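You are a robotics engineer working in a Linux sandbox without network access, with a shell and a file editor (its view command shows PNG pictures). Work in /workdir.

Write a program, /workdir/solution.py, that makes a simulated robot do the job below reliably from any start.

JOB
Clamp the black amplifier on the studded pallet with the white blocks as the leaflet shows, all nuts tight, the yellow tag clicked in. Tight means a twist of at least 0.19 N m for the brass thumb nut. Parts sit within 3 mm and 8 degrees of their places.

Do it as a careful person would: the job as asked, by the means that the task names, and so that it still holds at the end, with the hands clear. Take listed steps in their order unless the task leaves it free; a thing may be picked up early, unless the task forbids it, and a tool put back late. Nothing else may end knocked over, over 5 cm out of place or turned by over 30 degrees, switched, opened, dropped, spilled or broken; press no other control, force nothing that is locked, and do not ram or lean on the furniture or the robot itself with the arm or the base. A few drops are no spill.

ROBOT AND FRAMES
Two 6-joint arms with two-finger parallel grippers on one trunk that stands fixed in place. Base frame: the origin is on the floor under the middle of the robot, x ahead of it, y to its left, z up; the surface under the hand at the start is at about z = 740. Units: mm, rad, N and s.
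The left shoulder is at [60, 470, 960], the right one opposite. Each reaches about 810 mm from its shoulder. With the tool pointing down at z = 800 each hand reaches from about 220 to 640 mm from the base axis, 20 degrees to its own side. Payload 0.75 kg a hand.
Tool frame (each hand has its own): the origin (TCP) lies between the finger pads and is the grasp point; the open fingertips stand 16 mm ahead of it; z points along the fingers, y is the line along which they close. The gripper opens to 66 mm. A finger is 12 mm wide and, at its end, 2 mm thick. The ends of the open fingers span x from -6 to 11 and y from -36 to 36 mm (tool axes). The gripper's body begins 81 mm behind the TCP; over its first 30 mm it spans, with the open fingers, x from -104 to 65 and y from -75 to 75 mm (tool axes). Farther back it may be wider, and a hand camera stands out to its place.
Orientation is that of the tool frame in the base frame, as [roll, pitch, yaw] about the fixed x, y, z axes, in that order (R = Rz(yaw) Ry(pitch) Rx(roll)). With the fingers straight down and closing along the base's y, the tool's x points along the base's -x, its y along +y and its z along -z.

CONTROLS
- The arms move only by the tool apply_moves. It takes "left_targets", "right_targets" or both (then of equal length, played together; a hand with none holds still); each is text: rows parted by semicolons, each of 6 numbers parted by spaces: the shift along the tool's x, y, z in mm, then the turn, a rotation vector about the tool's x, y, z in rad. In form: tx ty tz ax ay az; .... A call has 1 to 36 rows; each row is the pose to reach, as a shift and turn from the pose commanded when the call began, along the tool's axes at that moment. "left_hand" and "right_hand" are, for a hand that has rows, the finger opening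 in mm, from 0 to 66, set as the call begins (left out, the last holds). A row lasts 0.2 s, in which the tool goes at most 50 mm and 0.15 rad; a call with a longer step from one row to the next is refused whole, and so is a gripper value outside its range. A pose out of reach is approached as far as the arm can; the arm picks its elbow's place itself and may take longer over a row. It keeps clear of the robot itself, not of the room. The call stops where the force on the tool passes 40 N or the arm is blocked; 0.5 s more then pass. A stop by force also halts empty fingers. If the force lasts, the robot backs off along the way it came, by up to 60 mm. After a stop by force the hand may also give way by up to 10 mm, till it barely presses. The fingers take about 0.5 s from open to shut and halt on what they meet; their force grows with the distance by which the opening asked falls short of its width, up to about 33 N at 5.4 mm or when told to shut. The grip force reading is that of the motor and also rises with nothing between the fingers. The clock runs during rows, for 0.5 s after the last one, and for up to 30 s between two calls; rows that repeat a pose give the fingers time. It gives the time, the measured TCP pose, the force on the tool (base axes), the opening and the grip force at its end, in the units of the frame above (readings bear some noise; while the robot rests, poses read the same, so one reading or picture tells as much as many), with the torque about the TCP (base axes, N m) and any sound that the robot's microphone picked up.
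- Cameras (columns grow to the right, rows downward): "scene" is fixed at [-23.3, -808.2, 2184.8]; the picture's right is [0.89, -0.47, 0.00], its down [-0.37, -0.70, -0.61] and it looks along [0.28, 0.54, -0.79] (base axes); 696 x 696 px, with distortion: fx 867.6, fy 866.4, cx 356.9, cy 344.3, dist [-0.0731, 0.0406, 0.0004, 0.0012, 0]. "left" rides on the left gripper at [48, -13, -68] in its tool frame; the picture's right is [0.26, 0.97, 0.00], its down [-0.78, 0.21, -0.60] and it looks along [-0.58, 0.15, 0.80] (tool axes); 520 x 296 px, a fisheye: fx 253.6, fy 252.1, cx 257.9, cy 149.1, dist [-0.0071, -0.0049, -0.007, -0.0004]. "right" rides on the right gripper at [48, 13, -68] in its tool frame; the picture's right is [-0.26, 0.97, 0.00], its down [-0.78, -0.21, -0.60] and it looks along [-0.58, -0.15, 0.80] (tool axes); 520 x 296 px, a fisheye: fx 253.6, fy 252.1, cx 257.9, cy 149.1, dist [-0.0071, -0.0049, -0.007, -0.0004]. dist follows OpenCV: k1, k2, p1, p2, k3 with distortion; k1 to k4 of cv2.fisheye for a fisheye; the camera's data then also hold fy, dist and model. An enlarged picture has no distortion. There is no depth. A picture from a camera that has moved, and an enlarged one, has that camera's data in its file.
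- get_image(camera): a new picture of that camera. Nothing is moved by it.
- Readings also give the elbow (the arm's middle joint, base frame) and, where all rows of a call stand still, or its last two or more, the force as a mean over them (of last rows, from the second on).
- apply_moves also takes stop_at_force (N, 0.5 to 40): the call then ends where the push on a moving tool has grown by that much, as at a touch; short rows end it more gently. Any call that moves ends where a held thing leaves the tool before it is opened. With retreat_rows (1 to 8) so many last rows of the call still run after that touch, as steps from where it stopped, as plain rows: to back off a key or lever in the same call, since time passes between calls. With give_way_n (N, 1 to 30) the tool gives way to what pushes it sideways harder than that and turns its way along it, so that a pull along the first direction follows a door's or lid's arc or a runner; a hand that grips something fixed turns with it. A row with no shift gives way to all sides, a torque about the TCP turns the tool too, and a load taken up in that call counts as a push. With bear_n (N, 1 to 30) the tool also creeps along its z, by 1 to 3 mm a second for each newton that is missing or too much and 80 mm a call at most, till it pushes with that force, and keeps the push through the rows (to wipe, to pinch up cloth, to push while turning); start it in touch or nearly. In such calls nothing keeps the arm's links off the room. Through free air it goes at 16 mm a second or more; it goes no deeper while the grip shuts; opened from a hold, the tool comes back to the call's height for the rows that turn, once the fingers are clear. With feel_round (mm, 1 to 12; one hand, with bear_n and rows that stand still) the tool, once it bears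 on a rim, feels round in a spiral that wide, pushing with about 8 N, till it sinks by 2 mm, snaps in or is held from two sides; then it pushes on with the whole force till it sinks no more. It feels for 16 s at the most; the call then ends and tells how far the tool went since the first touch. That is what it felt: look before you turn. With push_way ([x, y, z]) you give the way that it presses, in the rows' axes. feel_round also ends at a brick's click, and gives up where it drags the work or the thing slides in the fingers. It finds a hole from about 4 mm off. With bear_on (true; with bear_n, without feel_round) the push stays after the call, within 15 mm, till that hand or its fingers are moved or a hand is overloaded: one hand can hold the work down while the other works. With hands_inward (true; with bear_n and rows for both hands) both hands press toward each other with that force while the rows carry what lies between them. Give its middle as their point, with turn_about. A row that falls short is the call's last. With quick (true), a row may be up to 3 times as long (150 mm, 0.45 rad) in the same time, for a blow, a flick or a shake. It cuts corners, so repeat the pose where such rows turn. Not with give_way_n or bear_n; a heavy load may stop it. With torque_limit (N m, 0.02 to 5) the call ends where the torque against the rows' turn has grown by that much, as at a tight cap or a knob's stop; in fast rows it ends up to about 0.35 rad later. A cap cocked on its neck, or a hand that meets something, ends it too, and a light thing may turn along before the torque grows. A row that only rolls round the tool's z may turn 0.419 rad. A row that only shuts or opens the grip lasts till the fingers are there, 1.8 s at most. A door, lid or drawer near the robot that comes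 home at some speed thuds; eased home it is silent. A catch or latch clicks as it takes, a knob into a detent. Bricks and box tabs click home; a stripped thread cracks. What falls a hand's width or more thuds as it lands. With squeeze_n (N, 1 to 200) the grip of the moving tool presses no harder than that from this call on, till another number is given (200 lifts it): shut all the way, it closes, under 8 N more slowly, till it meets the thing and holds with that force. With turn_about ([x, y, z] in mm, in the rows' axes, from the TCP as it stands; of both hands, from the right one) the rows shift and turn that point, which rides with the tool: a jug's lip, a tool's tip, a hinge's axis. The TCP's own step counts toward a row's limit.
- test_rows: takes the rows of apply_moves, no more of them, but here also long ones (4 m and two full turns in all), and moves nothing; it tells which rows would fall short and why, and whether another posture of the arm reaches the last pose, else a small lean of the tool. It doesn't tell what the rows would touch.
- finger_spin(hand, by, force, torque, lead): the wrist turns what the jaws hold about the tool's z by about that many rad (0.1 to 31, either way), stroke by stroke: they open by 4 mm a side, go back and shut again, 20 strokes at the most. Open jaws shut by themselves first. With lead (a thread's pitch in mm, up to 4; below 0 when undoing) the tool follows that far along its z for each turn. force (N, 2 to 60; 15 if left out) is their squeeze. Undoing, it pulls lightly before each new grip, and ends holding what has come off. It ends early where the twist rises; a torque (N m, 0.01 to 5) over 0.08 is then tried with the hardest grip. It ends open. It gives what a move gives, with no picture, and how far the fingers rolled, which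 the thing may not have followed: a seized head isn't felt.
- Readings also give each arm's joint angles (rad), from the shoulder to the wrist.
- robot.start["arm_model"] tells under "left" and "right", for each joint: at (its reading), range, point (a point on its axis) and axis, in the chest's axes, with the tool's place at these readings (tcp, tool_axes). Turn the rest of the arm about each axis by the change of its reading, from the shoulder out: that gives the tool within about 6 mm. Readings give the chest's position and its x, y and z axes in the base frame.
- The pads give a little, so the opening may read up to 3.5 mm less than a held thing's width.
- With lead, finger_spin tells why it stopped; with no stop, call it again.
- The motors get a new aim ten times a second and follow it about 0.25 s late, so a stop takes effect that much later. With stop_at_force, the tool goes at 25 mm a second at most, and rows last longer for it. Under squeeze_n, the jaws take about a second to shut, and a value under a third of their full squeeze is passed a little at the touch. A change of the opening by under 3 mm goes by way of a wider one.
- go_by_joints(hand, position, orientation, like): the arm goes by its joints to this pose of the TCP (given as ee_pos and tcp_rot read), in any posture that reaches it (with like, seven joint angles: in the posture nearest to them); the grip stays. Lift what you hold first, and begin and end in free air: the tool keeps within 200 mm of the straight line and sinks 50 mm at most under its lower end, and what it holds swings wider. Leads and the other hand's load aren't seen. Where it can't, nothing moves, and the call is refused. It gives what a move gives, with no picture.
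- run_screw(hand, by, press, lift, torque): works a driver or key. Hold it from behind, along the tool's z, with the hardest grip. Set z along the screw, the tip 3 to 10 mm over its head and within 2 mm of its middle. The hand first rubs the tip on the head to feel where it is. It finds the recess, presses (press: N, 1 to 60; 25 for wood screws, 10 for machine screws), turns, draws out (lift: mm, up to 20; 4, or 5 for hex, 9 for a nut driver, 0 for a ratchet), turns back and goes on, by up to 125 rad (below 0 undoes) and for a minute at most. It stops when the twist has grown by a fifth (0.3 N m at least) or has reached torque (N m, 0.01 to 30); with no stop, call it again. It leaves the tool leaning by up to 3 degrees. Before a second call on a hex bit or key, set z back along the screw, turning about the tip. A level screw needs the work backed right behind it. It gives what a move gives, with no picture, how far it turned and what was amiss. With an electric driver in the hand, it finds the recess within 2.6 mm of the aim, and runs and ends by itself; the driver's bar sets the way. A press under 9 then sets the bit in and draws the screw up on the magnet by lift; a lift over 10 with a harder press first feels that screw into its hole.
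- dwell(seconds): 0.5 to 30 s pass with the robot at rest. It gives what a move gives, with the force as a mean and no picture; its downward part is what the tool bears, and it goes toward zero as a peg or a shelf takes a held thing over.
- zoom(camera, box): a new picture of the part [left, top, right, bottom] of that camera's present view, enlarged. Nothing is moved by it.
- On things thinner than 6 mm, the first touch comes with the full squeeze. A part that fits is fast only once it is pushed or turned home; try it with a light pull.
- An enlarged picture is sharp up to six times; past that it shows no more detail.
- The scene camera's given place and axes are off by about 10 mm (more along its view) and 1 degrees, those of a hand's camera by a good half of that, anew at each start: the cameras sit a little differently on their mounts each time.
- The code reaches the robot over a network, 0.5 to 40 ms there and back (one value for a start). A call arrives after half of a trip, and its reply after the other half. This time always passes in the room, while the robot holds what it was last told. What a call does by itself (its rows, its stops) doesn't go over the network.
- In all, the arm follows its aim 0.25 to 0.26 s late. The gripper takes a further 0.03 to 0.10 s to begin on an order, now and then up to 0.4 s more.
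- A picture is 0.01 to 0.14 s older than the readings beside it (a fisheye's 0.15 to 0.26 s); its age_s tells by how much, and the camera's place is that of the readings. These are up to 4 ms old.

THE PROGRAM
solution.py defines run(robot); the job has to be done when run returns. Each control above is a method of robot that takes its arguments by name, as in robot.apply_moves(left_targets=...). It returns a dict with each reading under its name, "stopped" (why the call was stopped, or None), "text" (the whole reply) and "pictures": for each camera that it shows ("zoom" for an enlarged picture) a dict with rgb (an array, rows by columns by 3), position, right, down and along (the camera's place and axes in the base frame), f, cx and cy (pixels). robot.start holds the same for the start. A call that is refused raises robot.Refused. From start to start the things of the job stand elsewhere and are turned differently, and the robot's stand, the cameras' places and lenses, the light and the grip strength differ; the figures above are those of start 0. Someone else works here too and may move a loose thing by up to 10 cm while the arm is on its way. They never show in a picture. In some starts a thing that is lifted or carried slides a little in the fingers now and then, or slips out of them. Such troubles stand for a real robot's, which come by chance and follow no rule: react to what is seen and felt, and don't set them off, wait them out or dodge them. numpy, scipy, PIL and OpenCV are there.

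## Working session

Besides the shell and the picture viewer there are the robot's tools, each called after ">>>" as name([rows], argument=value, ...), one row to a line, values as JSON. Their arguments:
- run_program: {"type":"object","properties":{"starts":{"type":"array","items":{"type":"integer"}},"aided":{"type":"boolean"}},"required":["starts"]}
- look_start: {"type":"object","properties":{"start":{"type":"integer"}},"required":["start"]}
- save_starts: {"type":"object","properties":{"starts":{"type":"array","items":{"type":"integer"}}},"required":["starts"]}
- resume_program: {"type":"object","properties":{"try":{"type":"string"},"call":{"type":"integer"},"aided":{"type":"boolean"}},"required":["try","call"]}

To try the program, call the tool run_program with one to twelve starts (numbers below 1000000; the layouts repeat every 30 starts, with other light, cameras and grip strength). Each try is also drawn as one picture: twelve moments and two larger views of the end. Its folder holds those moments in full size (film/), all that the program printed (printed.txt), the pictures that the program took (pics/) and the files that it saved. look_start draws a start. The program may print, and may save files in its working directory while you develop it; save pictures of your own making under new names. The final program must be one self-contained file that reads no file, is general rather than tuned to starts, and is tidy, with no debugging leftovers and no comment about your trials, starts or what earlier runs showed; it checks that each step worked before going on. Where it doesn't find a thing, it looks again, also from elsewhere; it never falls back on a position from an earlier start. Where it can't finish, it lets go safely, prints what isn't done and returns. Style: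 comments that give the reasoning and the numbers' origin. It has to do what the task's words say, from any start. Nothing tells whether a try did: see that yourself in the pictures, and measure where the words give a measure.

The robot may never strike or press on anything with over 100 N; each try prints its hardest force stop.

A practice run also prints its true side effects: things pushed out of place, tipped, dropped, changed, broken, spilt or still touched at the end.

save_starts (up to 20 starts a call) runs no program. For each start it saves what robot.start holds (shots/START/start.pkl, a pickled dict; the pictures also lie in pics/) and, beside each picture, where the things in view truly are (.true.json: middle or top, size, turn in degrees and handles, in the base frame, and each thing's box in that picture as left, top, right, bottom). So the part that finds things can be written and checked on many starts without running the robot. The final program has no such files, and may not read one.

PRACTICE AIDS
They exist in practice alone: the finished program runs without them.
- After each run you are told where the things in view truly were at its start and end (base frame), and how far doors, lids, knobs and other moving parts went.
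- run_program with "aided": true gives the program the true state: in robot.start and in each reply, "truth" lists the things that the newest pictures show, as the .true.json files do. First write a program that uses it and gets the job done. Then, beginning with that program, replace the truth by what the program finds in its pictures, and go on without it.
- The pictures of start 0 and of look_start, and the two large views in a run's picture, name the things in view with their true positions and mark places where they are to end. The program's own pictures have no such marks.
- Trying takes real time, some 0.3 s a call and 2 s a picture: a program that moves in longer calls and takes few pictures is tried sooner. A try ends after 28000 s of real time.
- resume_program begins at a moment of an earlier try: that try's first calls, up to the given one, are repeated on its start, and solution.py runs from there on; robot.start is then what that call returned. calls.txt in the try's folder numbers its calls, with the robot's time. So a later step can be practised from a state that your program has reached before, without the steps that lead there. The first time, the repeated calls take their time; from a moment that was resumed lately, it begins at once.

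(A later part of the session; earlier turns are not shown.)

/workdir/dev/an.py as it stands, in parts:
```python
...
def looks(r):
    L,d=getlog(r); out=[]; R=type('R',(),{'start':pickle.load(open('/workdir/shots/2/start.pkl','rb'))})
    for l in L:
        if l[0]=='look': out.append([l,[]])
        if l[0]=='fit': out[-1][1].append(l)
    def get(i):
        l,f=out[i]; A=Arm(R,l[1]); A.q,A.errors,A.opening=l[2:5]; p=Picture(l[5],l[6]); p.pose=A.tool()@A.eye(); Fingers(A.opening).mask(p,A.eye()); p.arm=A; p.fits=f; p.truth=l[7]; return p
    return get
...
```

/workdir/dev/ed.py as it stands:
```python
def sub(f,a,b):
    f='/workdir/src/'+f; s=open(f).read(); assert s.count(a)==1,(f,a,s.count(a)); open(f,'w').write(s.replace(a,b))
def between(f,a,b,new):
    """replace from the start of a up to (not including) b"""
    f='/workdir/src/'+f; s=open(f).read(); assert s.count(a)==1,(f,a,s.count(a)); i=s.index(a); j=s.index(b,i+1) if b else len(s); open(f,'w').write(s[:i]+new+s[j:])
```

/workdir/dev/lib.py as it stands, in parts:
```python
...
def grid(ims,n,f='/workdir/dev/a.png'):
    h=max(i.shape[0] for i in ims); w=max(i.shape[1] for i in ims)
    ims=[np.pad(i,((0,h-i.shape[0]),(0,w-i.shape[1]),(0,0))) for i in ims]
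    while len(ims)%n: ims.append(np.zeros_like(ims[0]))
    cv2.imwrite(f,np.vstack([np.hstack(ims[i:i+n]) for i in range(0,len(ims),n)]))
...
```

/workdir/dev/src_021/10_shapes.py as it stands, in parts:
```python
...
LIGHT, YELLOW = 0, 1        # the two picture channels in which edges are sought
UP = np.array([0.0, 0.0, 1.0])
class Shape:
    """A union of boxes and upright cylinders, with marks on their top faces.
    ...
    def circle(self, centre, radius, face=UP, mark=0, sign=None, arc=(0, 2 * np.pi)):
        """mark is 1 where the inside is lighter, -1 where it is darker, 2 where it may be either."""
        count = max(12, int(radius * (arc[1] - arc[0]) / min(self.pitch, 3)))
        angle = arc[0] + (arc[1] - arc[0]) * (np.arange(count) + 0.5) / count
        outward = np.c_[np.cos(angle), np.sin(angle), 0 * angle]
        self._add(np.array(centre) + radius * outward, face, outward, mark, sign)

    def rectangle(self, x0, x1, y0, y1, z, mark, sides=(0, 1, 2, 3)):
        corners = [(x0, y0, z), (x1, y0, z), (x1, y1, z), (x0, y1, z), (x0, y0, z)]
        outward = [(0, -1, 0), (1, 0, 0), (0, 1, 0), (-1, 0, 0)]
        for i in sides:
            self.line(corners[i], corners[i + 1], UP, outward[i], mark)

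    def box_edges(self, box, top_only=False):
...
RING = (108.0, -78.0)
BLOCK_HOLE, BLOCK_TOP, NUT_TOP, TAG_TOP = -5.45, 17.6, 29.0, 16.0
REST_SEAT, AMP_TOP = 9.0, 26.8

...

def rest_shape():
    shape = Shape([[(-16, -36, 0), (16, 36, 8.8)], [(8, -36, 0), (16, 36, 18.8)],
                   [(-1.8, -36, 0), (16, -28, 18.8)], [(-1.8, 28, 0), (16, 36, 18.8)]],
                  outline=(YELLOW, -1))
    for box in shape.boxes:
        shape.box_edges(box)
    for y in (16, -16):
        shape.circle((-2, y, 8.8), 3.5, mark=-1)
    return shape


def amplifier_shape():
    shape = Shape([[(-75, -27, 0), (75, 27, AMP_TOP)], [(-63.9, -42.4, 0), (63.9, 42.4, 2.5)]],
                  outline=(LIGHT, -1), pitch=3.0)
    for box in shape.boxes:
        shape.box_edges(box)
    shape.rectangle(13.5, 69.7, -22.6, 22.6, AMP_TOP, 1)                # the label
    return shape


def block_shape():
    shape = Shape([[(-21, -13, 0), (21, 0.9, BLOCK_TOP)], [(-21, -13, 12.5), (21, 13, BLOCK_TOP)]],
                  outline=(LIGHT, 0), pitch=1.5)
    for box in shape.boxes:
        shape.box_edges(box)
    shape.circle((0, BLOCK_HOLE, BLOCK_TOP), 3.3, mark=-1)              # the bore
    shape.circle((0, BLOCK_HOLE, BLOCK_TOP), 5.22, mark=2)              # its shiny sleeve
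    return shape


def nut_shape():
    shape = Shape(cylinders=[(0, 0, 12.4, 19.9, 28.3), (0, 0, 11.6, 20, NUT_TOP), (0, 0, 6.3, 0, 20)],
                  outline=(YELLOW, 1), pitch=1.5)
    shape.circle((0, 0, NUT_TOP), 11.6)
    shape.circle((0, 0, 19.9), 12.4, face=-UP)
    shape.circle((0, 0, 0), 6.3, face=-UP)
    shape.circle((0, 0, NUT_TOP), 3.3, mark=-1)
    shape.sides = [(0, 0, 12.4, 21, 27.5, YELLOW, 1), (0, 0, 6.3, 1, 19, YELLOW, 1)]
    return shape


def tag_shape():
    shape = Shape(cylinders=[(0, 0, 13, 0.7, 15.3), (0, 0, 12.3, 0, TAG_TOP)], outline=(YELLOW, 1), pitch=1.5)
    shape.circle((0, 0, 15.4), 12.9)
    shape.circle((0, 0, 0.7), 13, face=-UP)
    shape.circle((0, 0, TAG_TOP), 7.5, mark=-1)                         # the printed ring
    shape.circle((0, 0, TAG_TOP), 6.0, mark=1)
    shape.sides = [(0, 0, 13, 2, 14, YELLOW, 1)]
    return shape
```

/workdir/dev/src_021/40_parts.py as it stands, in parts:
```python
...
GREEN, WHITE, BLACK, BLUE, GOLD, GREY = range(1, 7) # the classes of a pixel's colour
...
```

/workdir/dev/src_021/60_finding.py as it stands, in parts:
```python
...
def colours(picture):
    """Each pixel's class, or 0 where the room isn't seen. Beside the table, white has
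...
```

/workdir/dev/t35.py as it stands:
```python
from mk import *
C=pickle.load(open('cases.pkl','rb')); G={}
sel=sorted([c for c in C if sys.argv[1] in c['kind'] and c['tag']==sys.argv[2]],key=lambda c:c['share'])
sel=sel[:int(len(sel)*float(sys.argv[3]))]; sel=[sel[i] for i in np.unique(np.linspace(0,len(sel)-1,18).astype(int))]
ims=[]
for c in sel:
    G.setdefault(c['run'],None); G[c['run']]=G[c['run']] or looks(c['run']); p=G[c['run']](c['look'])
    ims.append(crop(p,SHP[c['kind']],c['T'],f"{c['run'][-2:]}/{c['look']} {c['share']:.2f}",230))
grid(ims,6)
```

```bash
cd /workdir/dev; cat > /tmp/e.py <<'EOF'
from ed import *
f='10_shapes.py'
sub(f,"""BLOCK_HOLE, BLOCK_TOP, NUT_TOP, TAG_TOP = -5.45, 17.6, 29.0, 16.0
REST_SEAT, AMP_TOP = 9.0, 26.8""","""BLOCK_HOLE, BLOCK_TOP, NUT_TOP, TAG_TOP = -5.55, 17.5, 28.2, 16.0
REST_SEAT, AMP_TOP = 8.35, 26.7""")
between(f,"def rest_shape():","def tag_shape():",'''def rest_shape():
    shape = Shape([[(-16, -36, 0), (16, 36, REST_SEAT)], [(7.9, -36, 0), (16, 36, 18.15)],
                   [(-1.6, -36, 0), (16, -27.9, 18.15)], [(-1.6, 27.9, 0), (16, 36, 18.15)]],
                  outline=(YELLOW, -1))
    for box in shape.boxes:
        shape.box_edges(box)
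    for y, (z, face) in itertools.product((16, -16), ((REST_SEAT, UP), (0, -UP))):
        shape.circle((-2, y, z), 3.4, face, mark=2 if face[2] < 0 else -1)
    return shape


def amplifier_shape():
    shape = Shape([[(-75.2, -26.9, 0), (75.2, 26.9, AMP_TOP)], [(-64.4, -42.25, 0), (64.4, 42.25, 1.9)]],
                  outline=(LIGHT, -1), pitch=3.0)
    for box in shape.boxes:
        shape.box_edges(box)
    shape.rectangle(13.9, 70.6, -22.8, 22.8, AMP_TOP + 0.7, 1)          # the label
    return shape


def block_shape():
    shape = Shape([[(-21.1, -13.1, 0), (21.1, 1, BLOCK_TOP)], [(-21.1, -13.1, 12.8), (21.1, 13.1, BLOCK_TOP)]],
                  outline=(LIGHT, 0), pitch=1.5)
    for box in shape.boxes:
        shape.box_edges(box)
    for z, face in ((BLOCK_TOP, UP), (0, -UP)):
        shape.circle((0, BLOCK_HOLE, z), 3.15, face, mark=-1)           # the bore
        shape.circle((0, BLOCK_HOLE, z), 5.1, face, mark=2)             # its shiny sleeve
    return shape


def nut_shape():
    shape = Shape(cylinders=[(0, 0, 12, 19.35, NUT_TOP), (0, 0, 5.9, 0, 20)], outline=(YELLOW, 1), pitch=1.5)
    shape.circle((0, 0, NUT_TOP), 12)
    shape.circle((0, 0, 19.35), 12, face=-UP)
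    shape.circle((0, 0, 0), 5.9, face=-UP)
    shape.circle((0, 0, NUT_TOP), 3.07, mark=-1)
    shape.circle((0, 0, 0), 3.07, face=-UP, mark=-1)
    shape.sides = [(0, 0, 12, 20.5, 27, YELLOW, 1), (0, 0, 5.9, 1, 18.5, YELLOW, 1)]
    return shape


''')
EOF
python /tmp/e.py; cat an.py | head -60; cat t36.py | head -40; cat lay.py | head -50
```

```text
from lib import *
import sys
def getlog(r):
    d=sorted(glob.glob(f'/workdir/runs/*{r}'))[-1]; return pickle.load(open(d+'/log.pkl','rb')),d
def f1(v): return np.round(np.asarray(v,float),1).tolist()
def st6(v): return f1(np.asarray(v)/[1,1,1,DEG,DEG,DEG])
def report(r,frm=0,to=10**9,fits=True):
    L,d=getlog(r); nl=-1; step=-1; line=''
    for l in L:
        k=l[0]
        if k=='look': nl+=1
        if k=='step': step+=1
        if not frm<=step<=to and k not in('cal',): continue
        if k=='cal': print('cal',f1(l[1][24:27]),round(l[2]),l[3])
        elif k=='step': line+=f"\n#{step} t={max(l[1],l[2]):.0f} call {l[3]['ncall']} parts {len(l[3]['parts'])} "
        elif k=='move': line+=f"{l[1]} {l[2]} {f1(l[3][:2,3])}->{f1(l[5][:2,3])} lean {180-tilt_of(l[3]@l[4])/DEG:.0f} {'last' if l[6] else 'wait'} "
        elif k=='look' and fits: line+=f" [{nl}]"
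        elif k=='fit' and fits: line+=f" {(l[1] or ['pal'])[0].split()[-1][:3]}{l[3]/max(l[4],1):.2f}"
        elif k=='route' and (l[2]<0 or l[3]>3): line+=f" route({l[2]:.0f},{l[3]})"
        elif k=='lower': line+=f"\n     {l[2]} h={l[3]:.1f} {st6(l[4])}"
        elif k=='fitted': line+=f"\n     fitted {st6(l[2])} {l[3]:.2f}"
        elif k=='stroke': line+=f"\n     stroke h={l[1]:.1f} {l[2]} M={l[3]} q={l[4]:.2f} w={l[5]} {str(l[6] or '')[:30]}"
        elif k=='wrench': line+=f" ({l[1]},{l[2]*1000:.0f},{l[3]:.3f})"
        elif k=='forget': line+=f" FORGET {l[1]}"
        elif k=='trouble': line+=f"\n  !! {l[1]}"
        elif k=='note': line+=" <"+" ".join(str(x) for x in l[1:])+">"
        elif k=='play':
            t=[x for x in l[5]['text'].split('\n') if not x.startswith(('left_','right_','chest','clock')) and 'joints allow' not in x]
            if t and not (l[4].keys()&{'torque_limit'}): line+=' {'+' | '.join(t)[:200]+'}'
    print(line)
SHP={k.name:k.shape for k in STEPS}
def looks(r):
    L,d=getlog(r); out=[]; R=type('R',(),{'start':pickle.load(open('/workdir/shots/2/start.pkl','rb'))})
    for l in L:
        if l[0]=='look': out.append([l,[]])
        if l[0]=='fit': out[-1][1].append(l)
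    def get(i):
        l,f=out[i]; A=Arm(R,l[1]); A.q,A.errors,A.opening=l[2:5]; p=Picture(l[5],l[6]); p.pose=A.tool()@A.eye(); Fingers(A.opening).mask(p,A.eye()); p.arm=A; p.fits=f; p.truth=l[7]; return p
    return get
def over(p,scale=1.5,all=False):
    best={}
    for i,f in enumerate(p.fits):
        k=(f[1] or ['pal'])[0]; key=i if all else (k,*(f[5][:3,3]//25))
        if key not in best or f[3]/max(f[4],1)>best[key][0]: best[key]=(f[3]/max(f[4],1),SHP.get(k,PALLET),f[2])
    return draw(p,[b[1:] for b in best.values()],scale)
if __name__=='__main__':
    a=sys.argv
    if a[1]=='pic':
        g=looks(a[2]); grid([over(g(int(i)),1.5 if g(int(i)).lens else .85) for i in a[3:]],2 if len(a)<8 else 3)
    else: report(a[1],*[int(x) for x in a[2:]])
from mk import *
C=pickle.load(open('cases.pkl','rb')); G={}; rng=np.random.default_rng(0); KN={k.name:k for k in STEPS}
F={}
for c in C:
    if c['share']<0.45 or (c['tag']=='pallet' and 'nut' in c['kind'] and rng.random()<.7) or c['tag']=='table' and rng.random()<.5: c['share']=-1; continue
    if c['run'] not in G: G={c['run']:looks(c['run'])}
    p=G[c['run']](c['look']); k=KN[c['kind']]
    if c['tag']=='held': cov=carried(inv(p.arm.eye()@c['expected']),spread((2,1,2),(1.5,3,2)))
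    else: cov=lying_doubt(p.pose@c['expected'],2,3)
    f=locate(p,k.shape,c['expected'],cov); c['old']=c['share']; c['share']=f.share; c['T']=f.T
    g=locate(p,k.shape,c['expected']@motion(np.r_[rng.choice([-1,1],2)*rng.uniform(8,20,2),0,0,0,rng.uniform(-1,1)]),cov)
    if apart(g.T,f.T)>5 and g.matched>25: F.setdefault((c['kind'],c['tag']),[]).append(g.share)
C=[c for c in C if c['share']>=0]
pickle.dump(C,open('cases2.pkl','wb'))
for k in sorted(set((c['kind'],c['tag']) for c in C)):
    s=np.array([(c['old'],c['share']) for c in C if (c['kind'],c['tag'])==k]); print(k,len(s),'old',np.percentile(s[:,0],[0,10,25,50]),'new',np.percentile(s[:,1],[0,10,25,50]),'false',np.percentile(F.get(k,[0]),[50,90,100]))
from scn import *
from debug import log
import builtins
EDGES={0:(198,-290),1:(198,-390),2:(198,-390),3:(198,-490),4:(248,-490),5:(248,-290),6:(248,-340),7:(248,-390),8:(248,-390),9:(248,-290),10:(248,-340),11:(298,-390),12:(198,-390),13:(248,-390),14:(248,-490),15:(248,-440),16:(248,-340),17:(248,-440),18:(198,-290),19:(198,-440),20:(248,-390),21:(198,-290),22:(248,-340),23:(248,-440),24:(198,-390),25:(248,-440),26:(198,-390),27:(198,-490),28:(198,-390),29:(198,-290)}
KINDS={'rest':REST,'amplifier':AMPLIFIER,'block':BLOCK,'nut':NUT,'tag':TAG}
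def tpose(t):
    T=flat(t['centre'][0],t['centre'][1],t['foot_top_z'][0],t['yaw']*DEG)
    return T@flat(-7,0,12) if 'pallet' in t['name'] else T
def layout(s):
    d,tr=load(s); R=type('R',(),{'start':d}); room=Room([Arm(R,'left'),Arm(R,'right')])
    f,r=EDGES[s]; room.set_table(f,r,r+780); seen={}
    for k in tr:
        for t in tr[k]: seen[(t['name'],*t['centre'])]=t
    for t in seen.values():
        if 'pallet' in t['name']: room.set_pallet(tpose(t))
        if 'leaflet' in t['name']: room.set_leaflet(flat(*t['centre'][:2],740,t['yaw']*DEG+np.pi/2)@flat(-96,0,0))
        for k in KINDS:
            if k in t['name']: room.parts.append(Part(KINDS[k],tpose(t)))
    return room
if __name__=='__main__':
    for s in range(30):
        room=layout(s); print(s,len(room.parts),len(room.furniture),end='; ')Traceback (most recent call last):
  File "/tmp/e.py", line 1, in <module>
    from ed import *
ModuleNotFoundError: No module named 'ed'
```

```bash
cd /workdir/dev; PYTHONPATH=. python /tmp/e.py; time python t36.py
```

```text
('amplifier', 'held') 10 old [0.72 0.75 0.8  0.85] new [0.88 0.89 0.89 0.93] false [0.27 0.4  0.48]
('amplifier', 'pallet') 6 old [0.72 0.73 0.75 0.8 ] new [0.86 0.87 0.87 0.9 ] false [0.24 0.26 0.26]
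('amplifier', 'table') 20 old [0.79 0.82 0.85 0.89] new [0.85 0.86 0.9  0.94] false [0.23 0.33 0.51]
('blue rest', 'held') 13 old [0.79 0.81 0.84 0.86] new [0.85 0.85 0.87 0.88] false [0.18 0.25 0.28]
('blue rest', 'pallet') 24 old [0.86 0.9  0.91 0.93] new [0.79 0.89 0.92 0.94] false [0.2  0.55 0.63]
('blue rest', 'table') 16 old [0.9  0.92 0.96 0.97] new [0.91 0.94 0.96 0.99] false [0.17 0.22 0.24]
('thumb nut', 'held') 33 old [0.47 0.58 0.63 0.71] new [0.45 0.55 0.64 0.82] false [0. 0. 0.]
('thumb nut', 'pallet') 56 old [0.46 0.6  0.7  0.74] new [0.38 0.78 0.87 0.9 ] false [0.76 0.89 0.93]
('thumb nut', 'table') 35 old [0.55 0.7  0.75 0.8 ] new [0.59 0.8  0.86 0.89] false [0.38 0.61 0.76]
('white block', 'held') 45 old [0.53 0.64 0.73 0.87] new [0.59 0.78 0.9  0.96] false [0.31 0.57 0.71]
('white block', 'pallet') 41 old [0.55 0.6  0.79 0.92] new [0.34 0.52 0.64 0.76] false [0.32 0.49 0.6 ]
('white block', 'table') 44 old [0.69 0.83 0.88 0.94] new [0.41 0.84 0.9  0.94] false [0.2  0.32 0.47]
('yellow tag', 'table') 1 old [1. 1. 1. 1.] new [0.92 0.92 0.92 0.92] false [0.85 0.85 0.85]
real	1m5.070s
user	1m4.240s
sys	0m1.736s
```

```bash
cd /workdir/dev; sed -i 's/cases.pkl/cases2.pkl/' t35.py; python t35.py nut held 0.6
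```

```text
(no output)
```

View /workdir/dev/a.png

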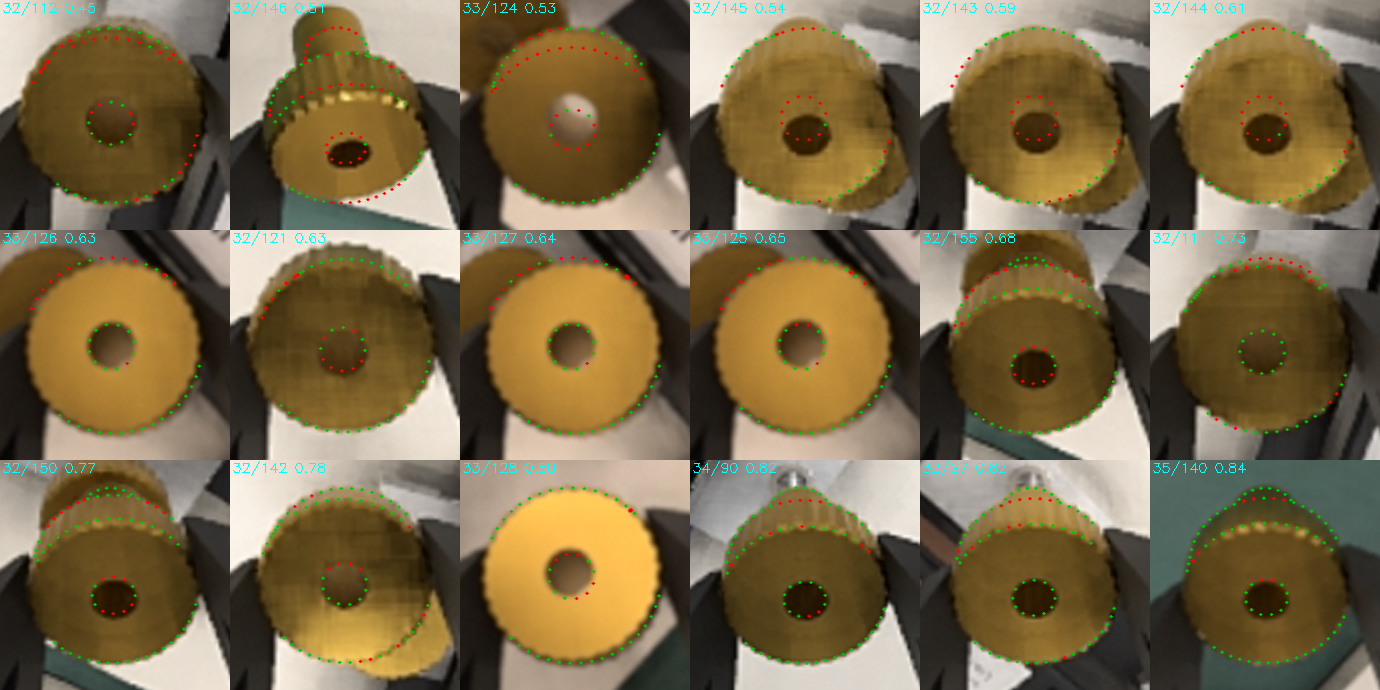

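```bash
cd /workdir/dev; for s in 33 34 35 36 37; do python an2.py 021_start$s | cut -c1-200 | grep -v "^#[0-9]* t=[0-9]* c[0-9]* p[0-9]* $" | head -22; done
```

```text
021_start33 
#0 t=230 c98 p47 rest l [301, 102]>[354, -44] ln0   entry=3.0(0.1,0.4) home=0.6(-0.8,0.4) FIT[-0.5, 0.2, -1.2]1d 0.93
#1 t=275 c124 p51 rest l [306, 212]>[264, -3] ln0 wait 
#2 t=315 c144 p55 rest r [264, -3]>[353, -180] ln0   entry=4.1(-1.1,0.5) home=-2.6(-0.3,0.0) FIT[0.2, 1.2, -2.7]1d 0.91
#3 t=352 c163 p59 amplifier l [446, 139]>[353, -112] ln22   entry=5.3(0.7,-1.9) home=5.1(-0.7,1.7) {[-0.7, 1.7, -3.8]} felt home=-0.3(0.3,1.3) FIT[-0.1, -0.5, 0.5]1d 0.81
#4 t=419 c191 p63 block r [479, -319]>[393, -147] ln0   entry=31.9(-1.3,-0.7) pressed=28.3(0.8,1.3) home=0.5(-0.4,0.3) FIT[0.2, -0.3, 0.0]0d 0.94
#5 t=462 c216 p67 block r [557, -338]>[393, -63] ln0   entry=30.8(-1.6,-0.9) pressed=30.8(-1.3,-1.1) {[-2.8, -1.0, -31.8]} felt=-0.1(1.0,0.3) FIT[0.0, 0.7, -0.2]0d 0.95
#6 t=511 c240 p71 block r [414, -366]>[306, -147] ln8   entry=25.6(-0.5,-0.6) home=10.8(-0.4,0.0) {[-0.4, -0.1, 0.3]} felt home=11.6(0.3,-0.4) pressed home=11.6(0.3,-0.2) entry=24.5(0.7,0.1) home=10.4
#7 t=612 c285 p78 block r [464, -446]>[306, -61] ln22   entry=25.8(0.3,0.3) home=15.5(-0.2,0.3) felt home=12.9(-0.3,0.2) pressed home=12.9(-0.3,0.2) entry=25.8(-0.8,-0.1) home=12.0(-0.2,-0.4) felt hom
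  !! the white block doesn't go into its place
#9 t=760 c350 p86 block r [257, 3]>[303, -64] ln0   entry=26.1(-0.6,-0.3) home=0.6(-0.6,-0.0) FIT[-0.3, 0.6, -0.3]0d 0.86
#10 t=795 c369 p90 nut r [569, -233]>[297, -64] ln0   entry=2.1(-0.4,0.5) home=-2.2(-0.9,0.5) FIT[0.3, -0.0, -0.0]0d 0.69
#11 t=835 c394 p94  s22.9 s22.3 s21.4 s20.4 s19.6 s18.9 s17.8 W25:0.11 s17.3 s17.4!2.1w0.0 W25:0.36 s17.2 s17.0!-2.2 W25:0.32 s16.8 s17.0!-0.4w0.1
  !! the right fingers closed to 19.4 mm instead of 24.8
#12 t=1111 c587 p108  s16.4!1.7w0.5
  !! a nut has left its stud
#13 t=1141 c604 p110 nut l [307, -28]>[307, -28] ln0  
  !! a thumb nut isn't where it was
#14 t=1156 c608 p111 nut r [310, -355]>[405, -38] ln0   entry=1.5(0.3,0.5) home=1.6(-0.6,-0.6) FIT[-0.5, 0.3, -1.0]0d 0.67
  !! a nut has left its stud
#16 t=1213 c638 p117 nut r [259, -328]>[400, -93] ln0   entry=2.2(-0.2,0.7) home=-1.9(-0.2,0.7) FIT[-0.7, -0.3, -1.0]0d 0.60
  !! a thumb nut doesn't sit right
021_start34 
#0 t=207 c91 p43 rest l [377, 115]>[320, -16] ln0 wait 
#1 t=256 c112 p47 rest r [320, -16]>[494, -109] ln0   entry=3.9(0.1,-0.1) home=-1.2(0.2,0.2) FIT[-0.1, 0.6, -1.8]0d 0.94
#2 t=294 c134 p51 rest l [489, 229]>[320, -16] ln0 wait 
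#3 t=335 c154 p55 rest r [321, -17]>[358, -107] ln0   entry=3.0(-0.1,0.4) home=-0.3(-1.2,-0.5) FIT[-0.5, -1.1, -1.3]1d 0.96
#4 t=378 c177 p59 amplifier l [522, 108]>[345, 140] ln0 wait 
#5 t=420 c199 p63 amplifier r [346, 140]>[427, -107] ln30   entry=5.1(0.2,-0.6) home=5.2(-1.0,-1.6) {[-1.0, 0.2, -0.7]} felt home=4.5(-0.4,-1.3) pressed home=3.8(0.0,-1.1) entry=4.8(-0.3,0.6) home=4.5
#6 t=549 c252 p70 block r [623, -339]>[381, -61] ln0   entry=26.5(0.5,-0.3) home=0.4(0.2,-0.8) FIT[0.4, 0.6, -0.2]0d 0.91
#7 t=596 c277 p74 block r [362, -397]>[378, -149] ln8   entry=26.3(-0.0,-0.7) home=0.5(-0.4,0.1) FIT[0.4, 0.3, 0.7]0d 0.93
#8 t=632 c297 p78 block r [425, -292]>[465, -64] ln0   entry=25.8(-0.4,0.8) home=0.5(-0.6,-0.3) FIT[0.5, 0.4, -0.2]0d 0.93
#9 t=684 c326 p84 block r [353, -312]>[463, -153] ln8   entry=26.8(0.1,-0.1) home=10.5(-0.4,-0.7) {[-1.1, -0.4, -11.3]} felt home=0.1(0.3,-0.1) FIT[0.2, 0.5, 0.6]0d 0.93
#10 t=730 c348 p88 nut r [420, -371]>[465, -60] ln0   entry=2.9(-0.1,-0.2) home=0.6(-0.4,-0.5) FIT[0.1, 0.0, -1.0]0d 0.76
#11 t=762 c367 p92  s23.6 s22.6 s21.7 s20.8 s20.1 s19.3 s18.4 s17.4!-1.1 W25:0.25 s17.2 s17.0!-2.4 W25:0.31 s17.1 s17.1!-2.4 W25:0.39 s17.2 s17.0!0.0w0.1
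  !! the right fingers closed to 0.0 mm instead of 24.8
#12 t=1041 c576 p107  s17.0!-1.9 W25:0.28 s17.1 s17.0!-2.3 W25:0.34 s17.2 s17.2!-1.8 W25:0.35 s17.1 s16.9!-2.3 W25:0.33 s17.1 s17.2!-2.2 W25:0.31 s17.0 s17.1!-2.2 W25:0.31 s17.1 s17.0!-2.2 W25:0.31 s1
  !! a nut doesn't get tight
#13 t=1390 c920 p123  s17.2!-2.2 W25:0.29 s17.0 s16.9!-2.2 W25:0.28 s17.1 s17.2!-2.2 W25:0.27 s17.3 s17.1!-2.2 W25:0.31 s16.9 s17.1!-0.1 W25:0.30 s16.9 s17.0!-2.2 W25:0.26 s17.2 s17.2!-2.5 W25:0.28 s1
#14 t=1738 c1259 p139 nut r [546, -367]>[427, -143] ln0  
  !! the right arm was stopped: stopped in row 11 (right hand): the held thing left the tool; t <lost thumb nut [ 454. -190.  827.]>
#15 t=1765 c1274 p141 nut r [429, -427]>[427, -143] ln0   entry=1.9(-0.5,-0.3) home=-0.6(0.2,-1.4) FIT[-0.3, 0.4, -0.4]0d 0.76
#16 t=1799 c1293 p145  s23.6 s23.0 s22.4 s21.3 s20.4 s19.8 s18.9 s18.1!-0.6 W25:0.25 s17.7 s17.5!-2.0 W25:0.30 s17.4 s17.4!-2.2 W25:0.32 s17.3 s17.4!-1.9 W25:0.30 s17.3 s17.3w12.8
  !! a nut doesn't get tight
021_start35 
#1 t=246 c108 p46 rest l [310, 301]>[402, 180] ln0  
  !! a blue rest isn't where it was
#2 t=259 c114 p47 rest l [674, 391]>[409, 44] ln15   entry=6.9(-1.0,0.8) pressed=6.1(-0.7,-0.4) {[-6.5, 1.0, -7.8]} felt=-1.6(5.6,-1.4) FIT[0.7, -0.3, -1.5]1d 0.99
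#4 t=318 c143 p54 rest l [381, 362]>[399, 182] ln0   entry=2.9(-0.9,-0.2) home=-0.9(-0.7,-0.0) FIT[0.2, -0.2, -1.8]1d 0.96
#5 t=359 c165 p58 amplifier l [501, 400]>[403, 114] ln0   entry=1.8(0.6,-0.5) home=-0.6(0.2,-0.1) FIT[-0.5, 0.4, -1.5]1d 0.89
#6 t=395 c188 p62 block r [586, -140]>[360, 70] ln15   entry=26.3(-0.3,-0.6) home=0.1(-0.2,-0.7) FIT[-0.7, 0.1, 1.2]2d 0.79
#7 t=447 c215 p66 block r [465, -121]>[348, -73] ln0 wait 
#8 t=477 c231 p70 block l [349, -73]>[357, 155] ln8   entry=25.5(0.5,-0.7) home=0.6(0.4,-0.5) FIT[0.1, 0.4, 0.7]2d 0.93
#9 t=524 c256 p74 block r [289, -111]>[348, -73] ln0 wait 
#10 t=562 c274 p78 block l [349, -74]>[448, 73] ln8   entry=25.7(0.7,0.9) home=-0.5(1.5,0.2) FIT[-0.2, 0.9, 1.1]0d 0.92
#11 t=604 c294 p82 block r [523, -129]>[288, -73] ln0 wait 
#12 t=652 c318 p86 block l [289, -73]>[446, 159] ln8   entry=25.5(-0.8,0.2) home=0.2(-0.9,0.0) FIT[-0.4, -0.1, -0.3]0d 0.93
#13 t=699 c345 p90 nut r [406, -245]>[355, 70] ln15   entry=7.6(-1.9,-2.9) pressed=0.1(1.4,1.1) FIT[0.2, -0.2, 0.9]0d 0.72
#14 t=739 c366 p94  s23.1 s22.1 s21.4 s20.5 s19.7 s18.9 s18.1 s17.2!-1.2 W25:0.28 s17.1 s16.6!-2.6 W25:0.37 s16.8 s16.7!-2.4 W21:0.43 s16.6
#15 t=1007 c551 p107 nut l [629, 140]>[449, 79] ln22   entry=3.4(0.5,0.6) home=-0.1(0.3,0.8) FIT[0.9, -1.1, -2.2]0d 0.78
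#16 t=1043 c573 p111  s24.3 s24.4 s23.7 s23.0 s22.2 s21.4 s20.5 s19.7 s19.0!-1.1 W25:0.37 s18.3 s18.2!-2.4 W23:0.42 s17.8
#17 t=1270 c726 p123 nut r [557, -217]>[344, 165] ln30   entry=6.9(-3.4,-1.6) pressed=6.9(-2.6,0.8) {[-2.6, 1.3, -8.9]} felt=-1.2(-0.5,-0.8) FIT[0.0, -0.8, -0.3]0d 0.70
#18 t=1336 c755 p127  s23.3 s22.3 s21.7 s20.6 s19.8 s19.1 s18.3 s17.5!-0.6 W25:0.38 s16.4 s15.9!-2.4 W25:0.34 s17.0
#19 t=1563 c904 p138 nut r [463, -204]>[311, -50] ln0 wait  route(-7)
#20 t=1607 c927 p142 nut l [309, -53]>[444, 176] ln0   entry=1.3(-0.1,0.1) home=-2.1(-0.4,0.3) FIT[-0.4, 0.2, -0.5]0d 0.58
  !! a thumb nut doesn't sit right
021_start36 
#1 t=246 c108 p47 rest l [357, 357]>[388, 20] ln0   entry=6.2(-0.4,0.6) pressed=2.0(-0.3,-0.6) home=-0.8(-0.4,-0.4) FIT[-0.1, 0.7, -1.4]0d 0.90
#2 t=278 c127 p51 rest l [707, 359]>[413, 292] ln22 wait 
#3 t=314 c146 p55 rest l [413, 292]>[377, 155] ln0   entry=2.8(0.0,0.3) home=-1.2(0.5,-0.2) FIT[-0.1, -0.4, -1.6]1d 0.92
#4 t=352 c168 p59 amplifier l [537, 319]>[382, 88] ln0   entry=5.3(-0.3,0.7) home=-0.4(-1.4,0.5) FIT[0.9, 1.0, -1.2]0d 0.79
#5 t=389 c191 p63 block r [398, -165]>[342, 43] ln8   entry=39.0(2.0,-0.0) pressed=39.0(2.0,-0.0) felt=39.0(2.0,-0.0)
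  !! the white block doesn't go into its place
  !! there is no room to put the white block down
#8 t=487 c238 p72 block l [300, 79]>[424, 131] ln0   entry=32.5(-0.8,1.8) pressed=32.5(-0.4,1.6) {[0.1, 1.6, -19.9]} felt=12.7(-0.6,0.1) home=10.8(-1.3,-0.4) {[-0.7, 0.6, -10.7]} felt home=1.4(-0.5,-0
#9 t=548 c261 p76 block r [476, -218]>[342, 41] ln0   entry=30.8(-1.5,0.8) pressed=30.2(-0.5,0.9) {[-2.6, -0.6, -31.8]} felt=-1.7(2.3,1.7) FIT[0.5, -0.4, -0.2]0d 0.82
#10 t=610 c290 p80 block r [444, -272]>[369, -112] ln15 wait 
#11 t=651 c311 p84 block l [368, -113]>[334, 126] ln22   entry=24.9(-0.7,1.0) home=0.8(-0.2,1.2) FIT[0.7, 0.2, 0.7]1d 0.95
  !! no way is found to move a white block
  !! no way is found to move a white block
  !! no way is found to move a white block
  !! no way is found to move a white block
  !! no way is found to move a white block
  !! no way is found to move a white block
  !! no way is found to move a white block
021_start37 
#1 t=247 c110 p49 nut r [405, -182]>[317, -200] ln0  
#3 t=314 c144 p55 rest l [347, 187]>[379, 55] ln0   entry=2.0(-1.2,-0.1) home=-0.6(-1.1,-0.2) FIT[0.3, -0.3, -1.9]1d 0.93
#4 t=353 c167 p59 rest l [354, 277]>[387, -82] ln15   entry=2.7(1.0,-0.1) home=2.2(0.5,0.8) pressed home=-1.0(1.5,-1.2) FIT[-0.0, -0.3, -1.4]1d 0.96
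#5 t=394 c191 p63 amplifier l [497, 248]>[382, -14] ln0   FORGET white block entry=4.0(-0.1,-0.7) home=1.1(-0.2,1.3) FIT[1.1, 0.1, -1.5]0d 0.72
#6 t=434 c214 p67 block r [335, -325]>[429, -54] ln0   entry=25.1(-0.2,-0.4) home=-0.4(-0.1,-0.9) FIT[0.2, -0.5, -0.1]0d 0.92
#7 t=483 c240 p71 block r [470, -261]>[341, -58] ln8   entry=25.8(0.3,0.5) home=5.9(9.2,-10.1) {[-0.3, 0.1, 1.6]}{): the arm was blocked (hand on the robot's body); t} felt home=7.1(9.4,-10.1) pressed
  !! the white block doesn't go into its place
#9 t=622 c301 p79 block l [303, -16]>[339, 26] ln8  
  !! a white block isn't where it was
#10 t=647 c310 p80 block r [617, -193]>[300, -18] ln15 wait 
#11 t=698 c335 p84 block l [298, -16]>[427, 30] ln4  
#12 t=718 c340 p85 block l [297, -27]>[427, 30] ln0   entry=25.1(0.1,-0.4) home=1.2(-0.2,4.0) FIT[1.8, -2.7, 3.3]1d 0.57
  !! a white block doesn't sit right
#13 t=756 c366 p89 block l [427, 34]>[337, 27] ln8  
  !! a white block isn't where it was
#15 t=812 c391 p99 block r [321, -250]>[337, 27] ln0   entry=26.7(0.4,-0.2) home=-0.2(0.2,-0.5) FIT[-0.1, 0.2, -0.3]0d 0.89
  !! no white block is found
  !! no white block is found
  !! no white block is found
  !! no white block is found
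  !! no white block is found
```

```bash
cd /workdir/dev; python an.py 021_start37 8 14 | cut -c1-330 | grep -v "^     "; python - <<'EOF'
from an import *
g=looks('021_start37')
ims=[]
for i in (79,83,84,85,88,89):
    p=g(i); ims.append(cv2.resize(p.rgb[:,:,::-1],(520,296)))
grid(ims,3)
EOF
```

```text
cal [456.4, 6.3, 752.2] 101 22

#8 t=607 call 290 parts 10  {hardest press of base, trunk or arm so far: 40 N | stops so far: 1} [77] blo0.81 {hardest press of base, trunk or arm so far: 40 N | stops so far: 1} {right hand out of reach, approached as far as the arm can: row 1 (row 1: the arm would meet the robot's body; short by 5.0 mm and 0.0 rad) | hardest p
#9 t=622 call 301 parts 11 white block left [302.6, -15.7]->[339.3, 25.6] lean 8 last  {hardest press of base, trunk or arm so far: 40 N | stops so far: 1} {hardest press of base, trunk or arm so far: 40 N | stops so far: 1} {hardest press of base, trunk or arm so far: 40 N | stops so far: 1} [79] blo0.30 blo0.34
  !! a white block isn't where it was {hardest press of base, trunk or arm so far: 40 N | stops so far: 1} {hardest press of base, trunk or arm so far: 40 N | stops so far: 1} {hardest press of base, trunk or arm so far: 40 N | stops so far: 1} {hardest press of base, trunk or arm so far: 40 N | stops so far: 1}
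#10 t=647 call 310 parts 10 white block right [616.7, -193.4]->[300.2, -18.3] lean 15 wait  {hardest press of base, trunk or arm so far: 40 N | stops so far: 1} {hardest press of base, trunk or arm so far: 40 N | stops so far: 1} {hardest press of base, trunk or arm so far: 40 N | stops so far: 1} [80] nut0.00 nut0.00 nut0.00 nu
#11 t=698 call 335 parts 10 white block left [298.4, -16.1]->[426.9, 29.7] lean 4 last  {hardest press of base, trunk or arm so far: 40 N | stops so far: 1} {hardest press of base, trunk or arm so far: 40 N | stops so far: 1} {hardest press of base, trunk or arm so far: 40 N | stops so far: 1} [84] blo0.66
#12 t=718 call 340 parts 10 white block left [297.2, -27.1]->[426.9, 29.7] lean 0 last  {hardest press of base, trunk or arm so far: 40 N | stops so far: 1} [85] blo0.67 {hardest press of base, trunk or arm so far: 40 N | stops so far: 1} {hardest press of base, trunk or arm so far: 40 N | stops so far: 1} {hardest press of base
  !! a white block doesn't sit right {hardest press of base, trunk or arm so far: 40 N | stops so far: 1} {hardest press of base, trunk or arm so far: 40 N | stops so far: 1} {hardest press of base, trunk or arm so far: 40 N | stops so far: 1} {hardest press of base, trunk or arm so far: 40 N | stops so far: 1}
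#13 t=756 call 366 parts 10 white block left [427.0, 33.6]->[336.8, 26.7] lean 8 last  {hardest press of base, trunk or arm so far: 40 N | stops so far: 1} {hardest press of base, trunk or arm so far: 40 N | stops so far: 1} [89] blo0.39 blo0.50
  !! a white block isn't where it was {hardest press of base, trunk or arm so far: 40 N | stops so far: 1} {hardest press of base, trunk or arm so far: 40 N | stops so far: 1} {hardest press of base, trunk or arm so far: 40 N | stops so far: 1} {hardest press of base, trunk or arm so far: 40 N | stops so far: 1}
#14 t=772 call 373 parts 9  {hardest press of base, trunk or arm so far: 40 N | stops so far: 1} [90] {hardest press of base, trunk or arm so far: 40 N | stops so far: 1} [91] {hardest press of base, trunk or arm so far: 40 N | stops so far: 1} [92] {hardest press of base, trunk or arm so far: 40 N | stops so far: 1} [93] {harde
```

View /workdir/dev/a.png

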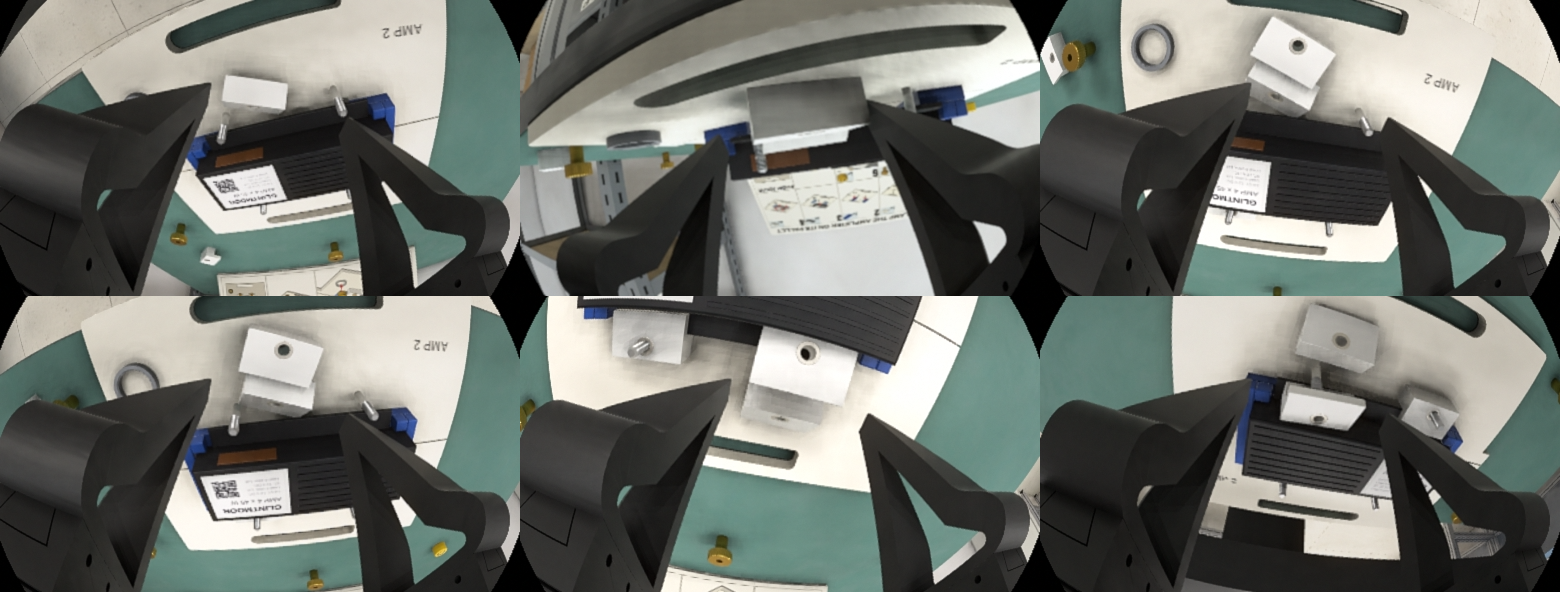

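```bash
cd /workdir/dev; python - <<'EOF'
from an import *
ims=[]
for r,ii in (('021_start37',(79,85,88,89)),('021_start36',(66,68,69,72)),('021_start33',(86,85)),('021_start35',(77,90))):
  g=looks(r)
  for i in ii:
    p=g(i); f=cv2.GaussianBlur(p.rgb.astype(np.float32),(0,0),1.0)+4
    cl=colours(p); ratio=f[...,2]/f[...,0]
    m=np.median(ratio[cl==WHITE])
    v=np.clip(128+(ratio/m-1)*1200,0,255).astype(np.uint8); v[~np.isin(cl,(WHITE,GREY))]=0
    ims.append(cv2.resize(cv2.cvtColor(v,cv2.COLOR_GRAY2BGR),(390,222)))
grid(ims,4)
EOF
```

```text
(no output)
```

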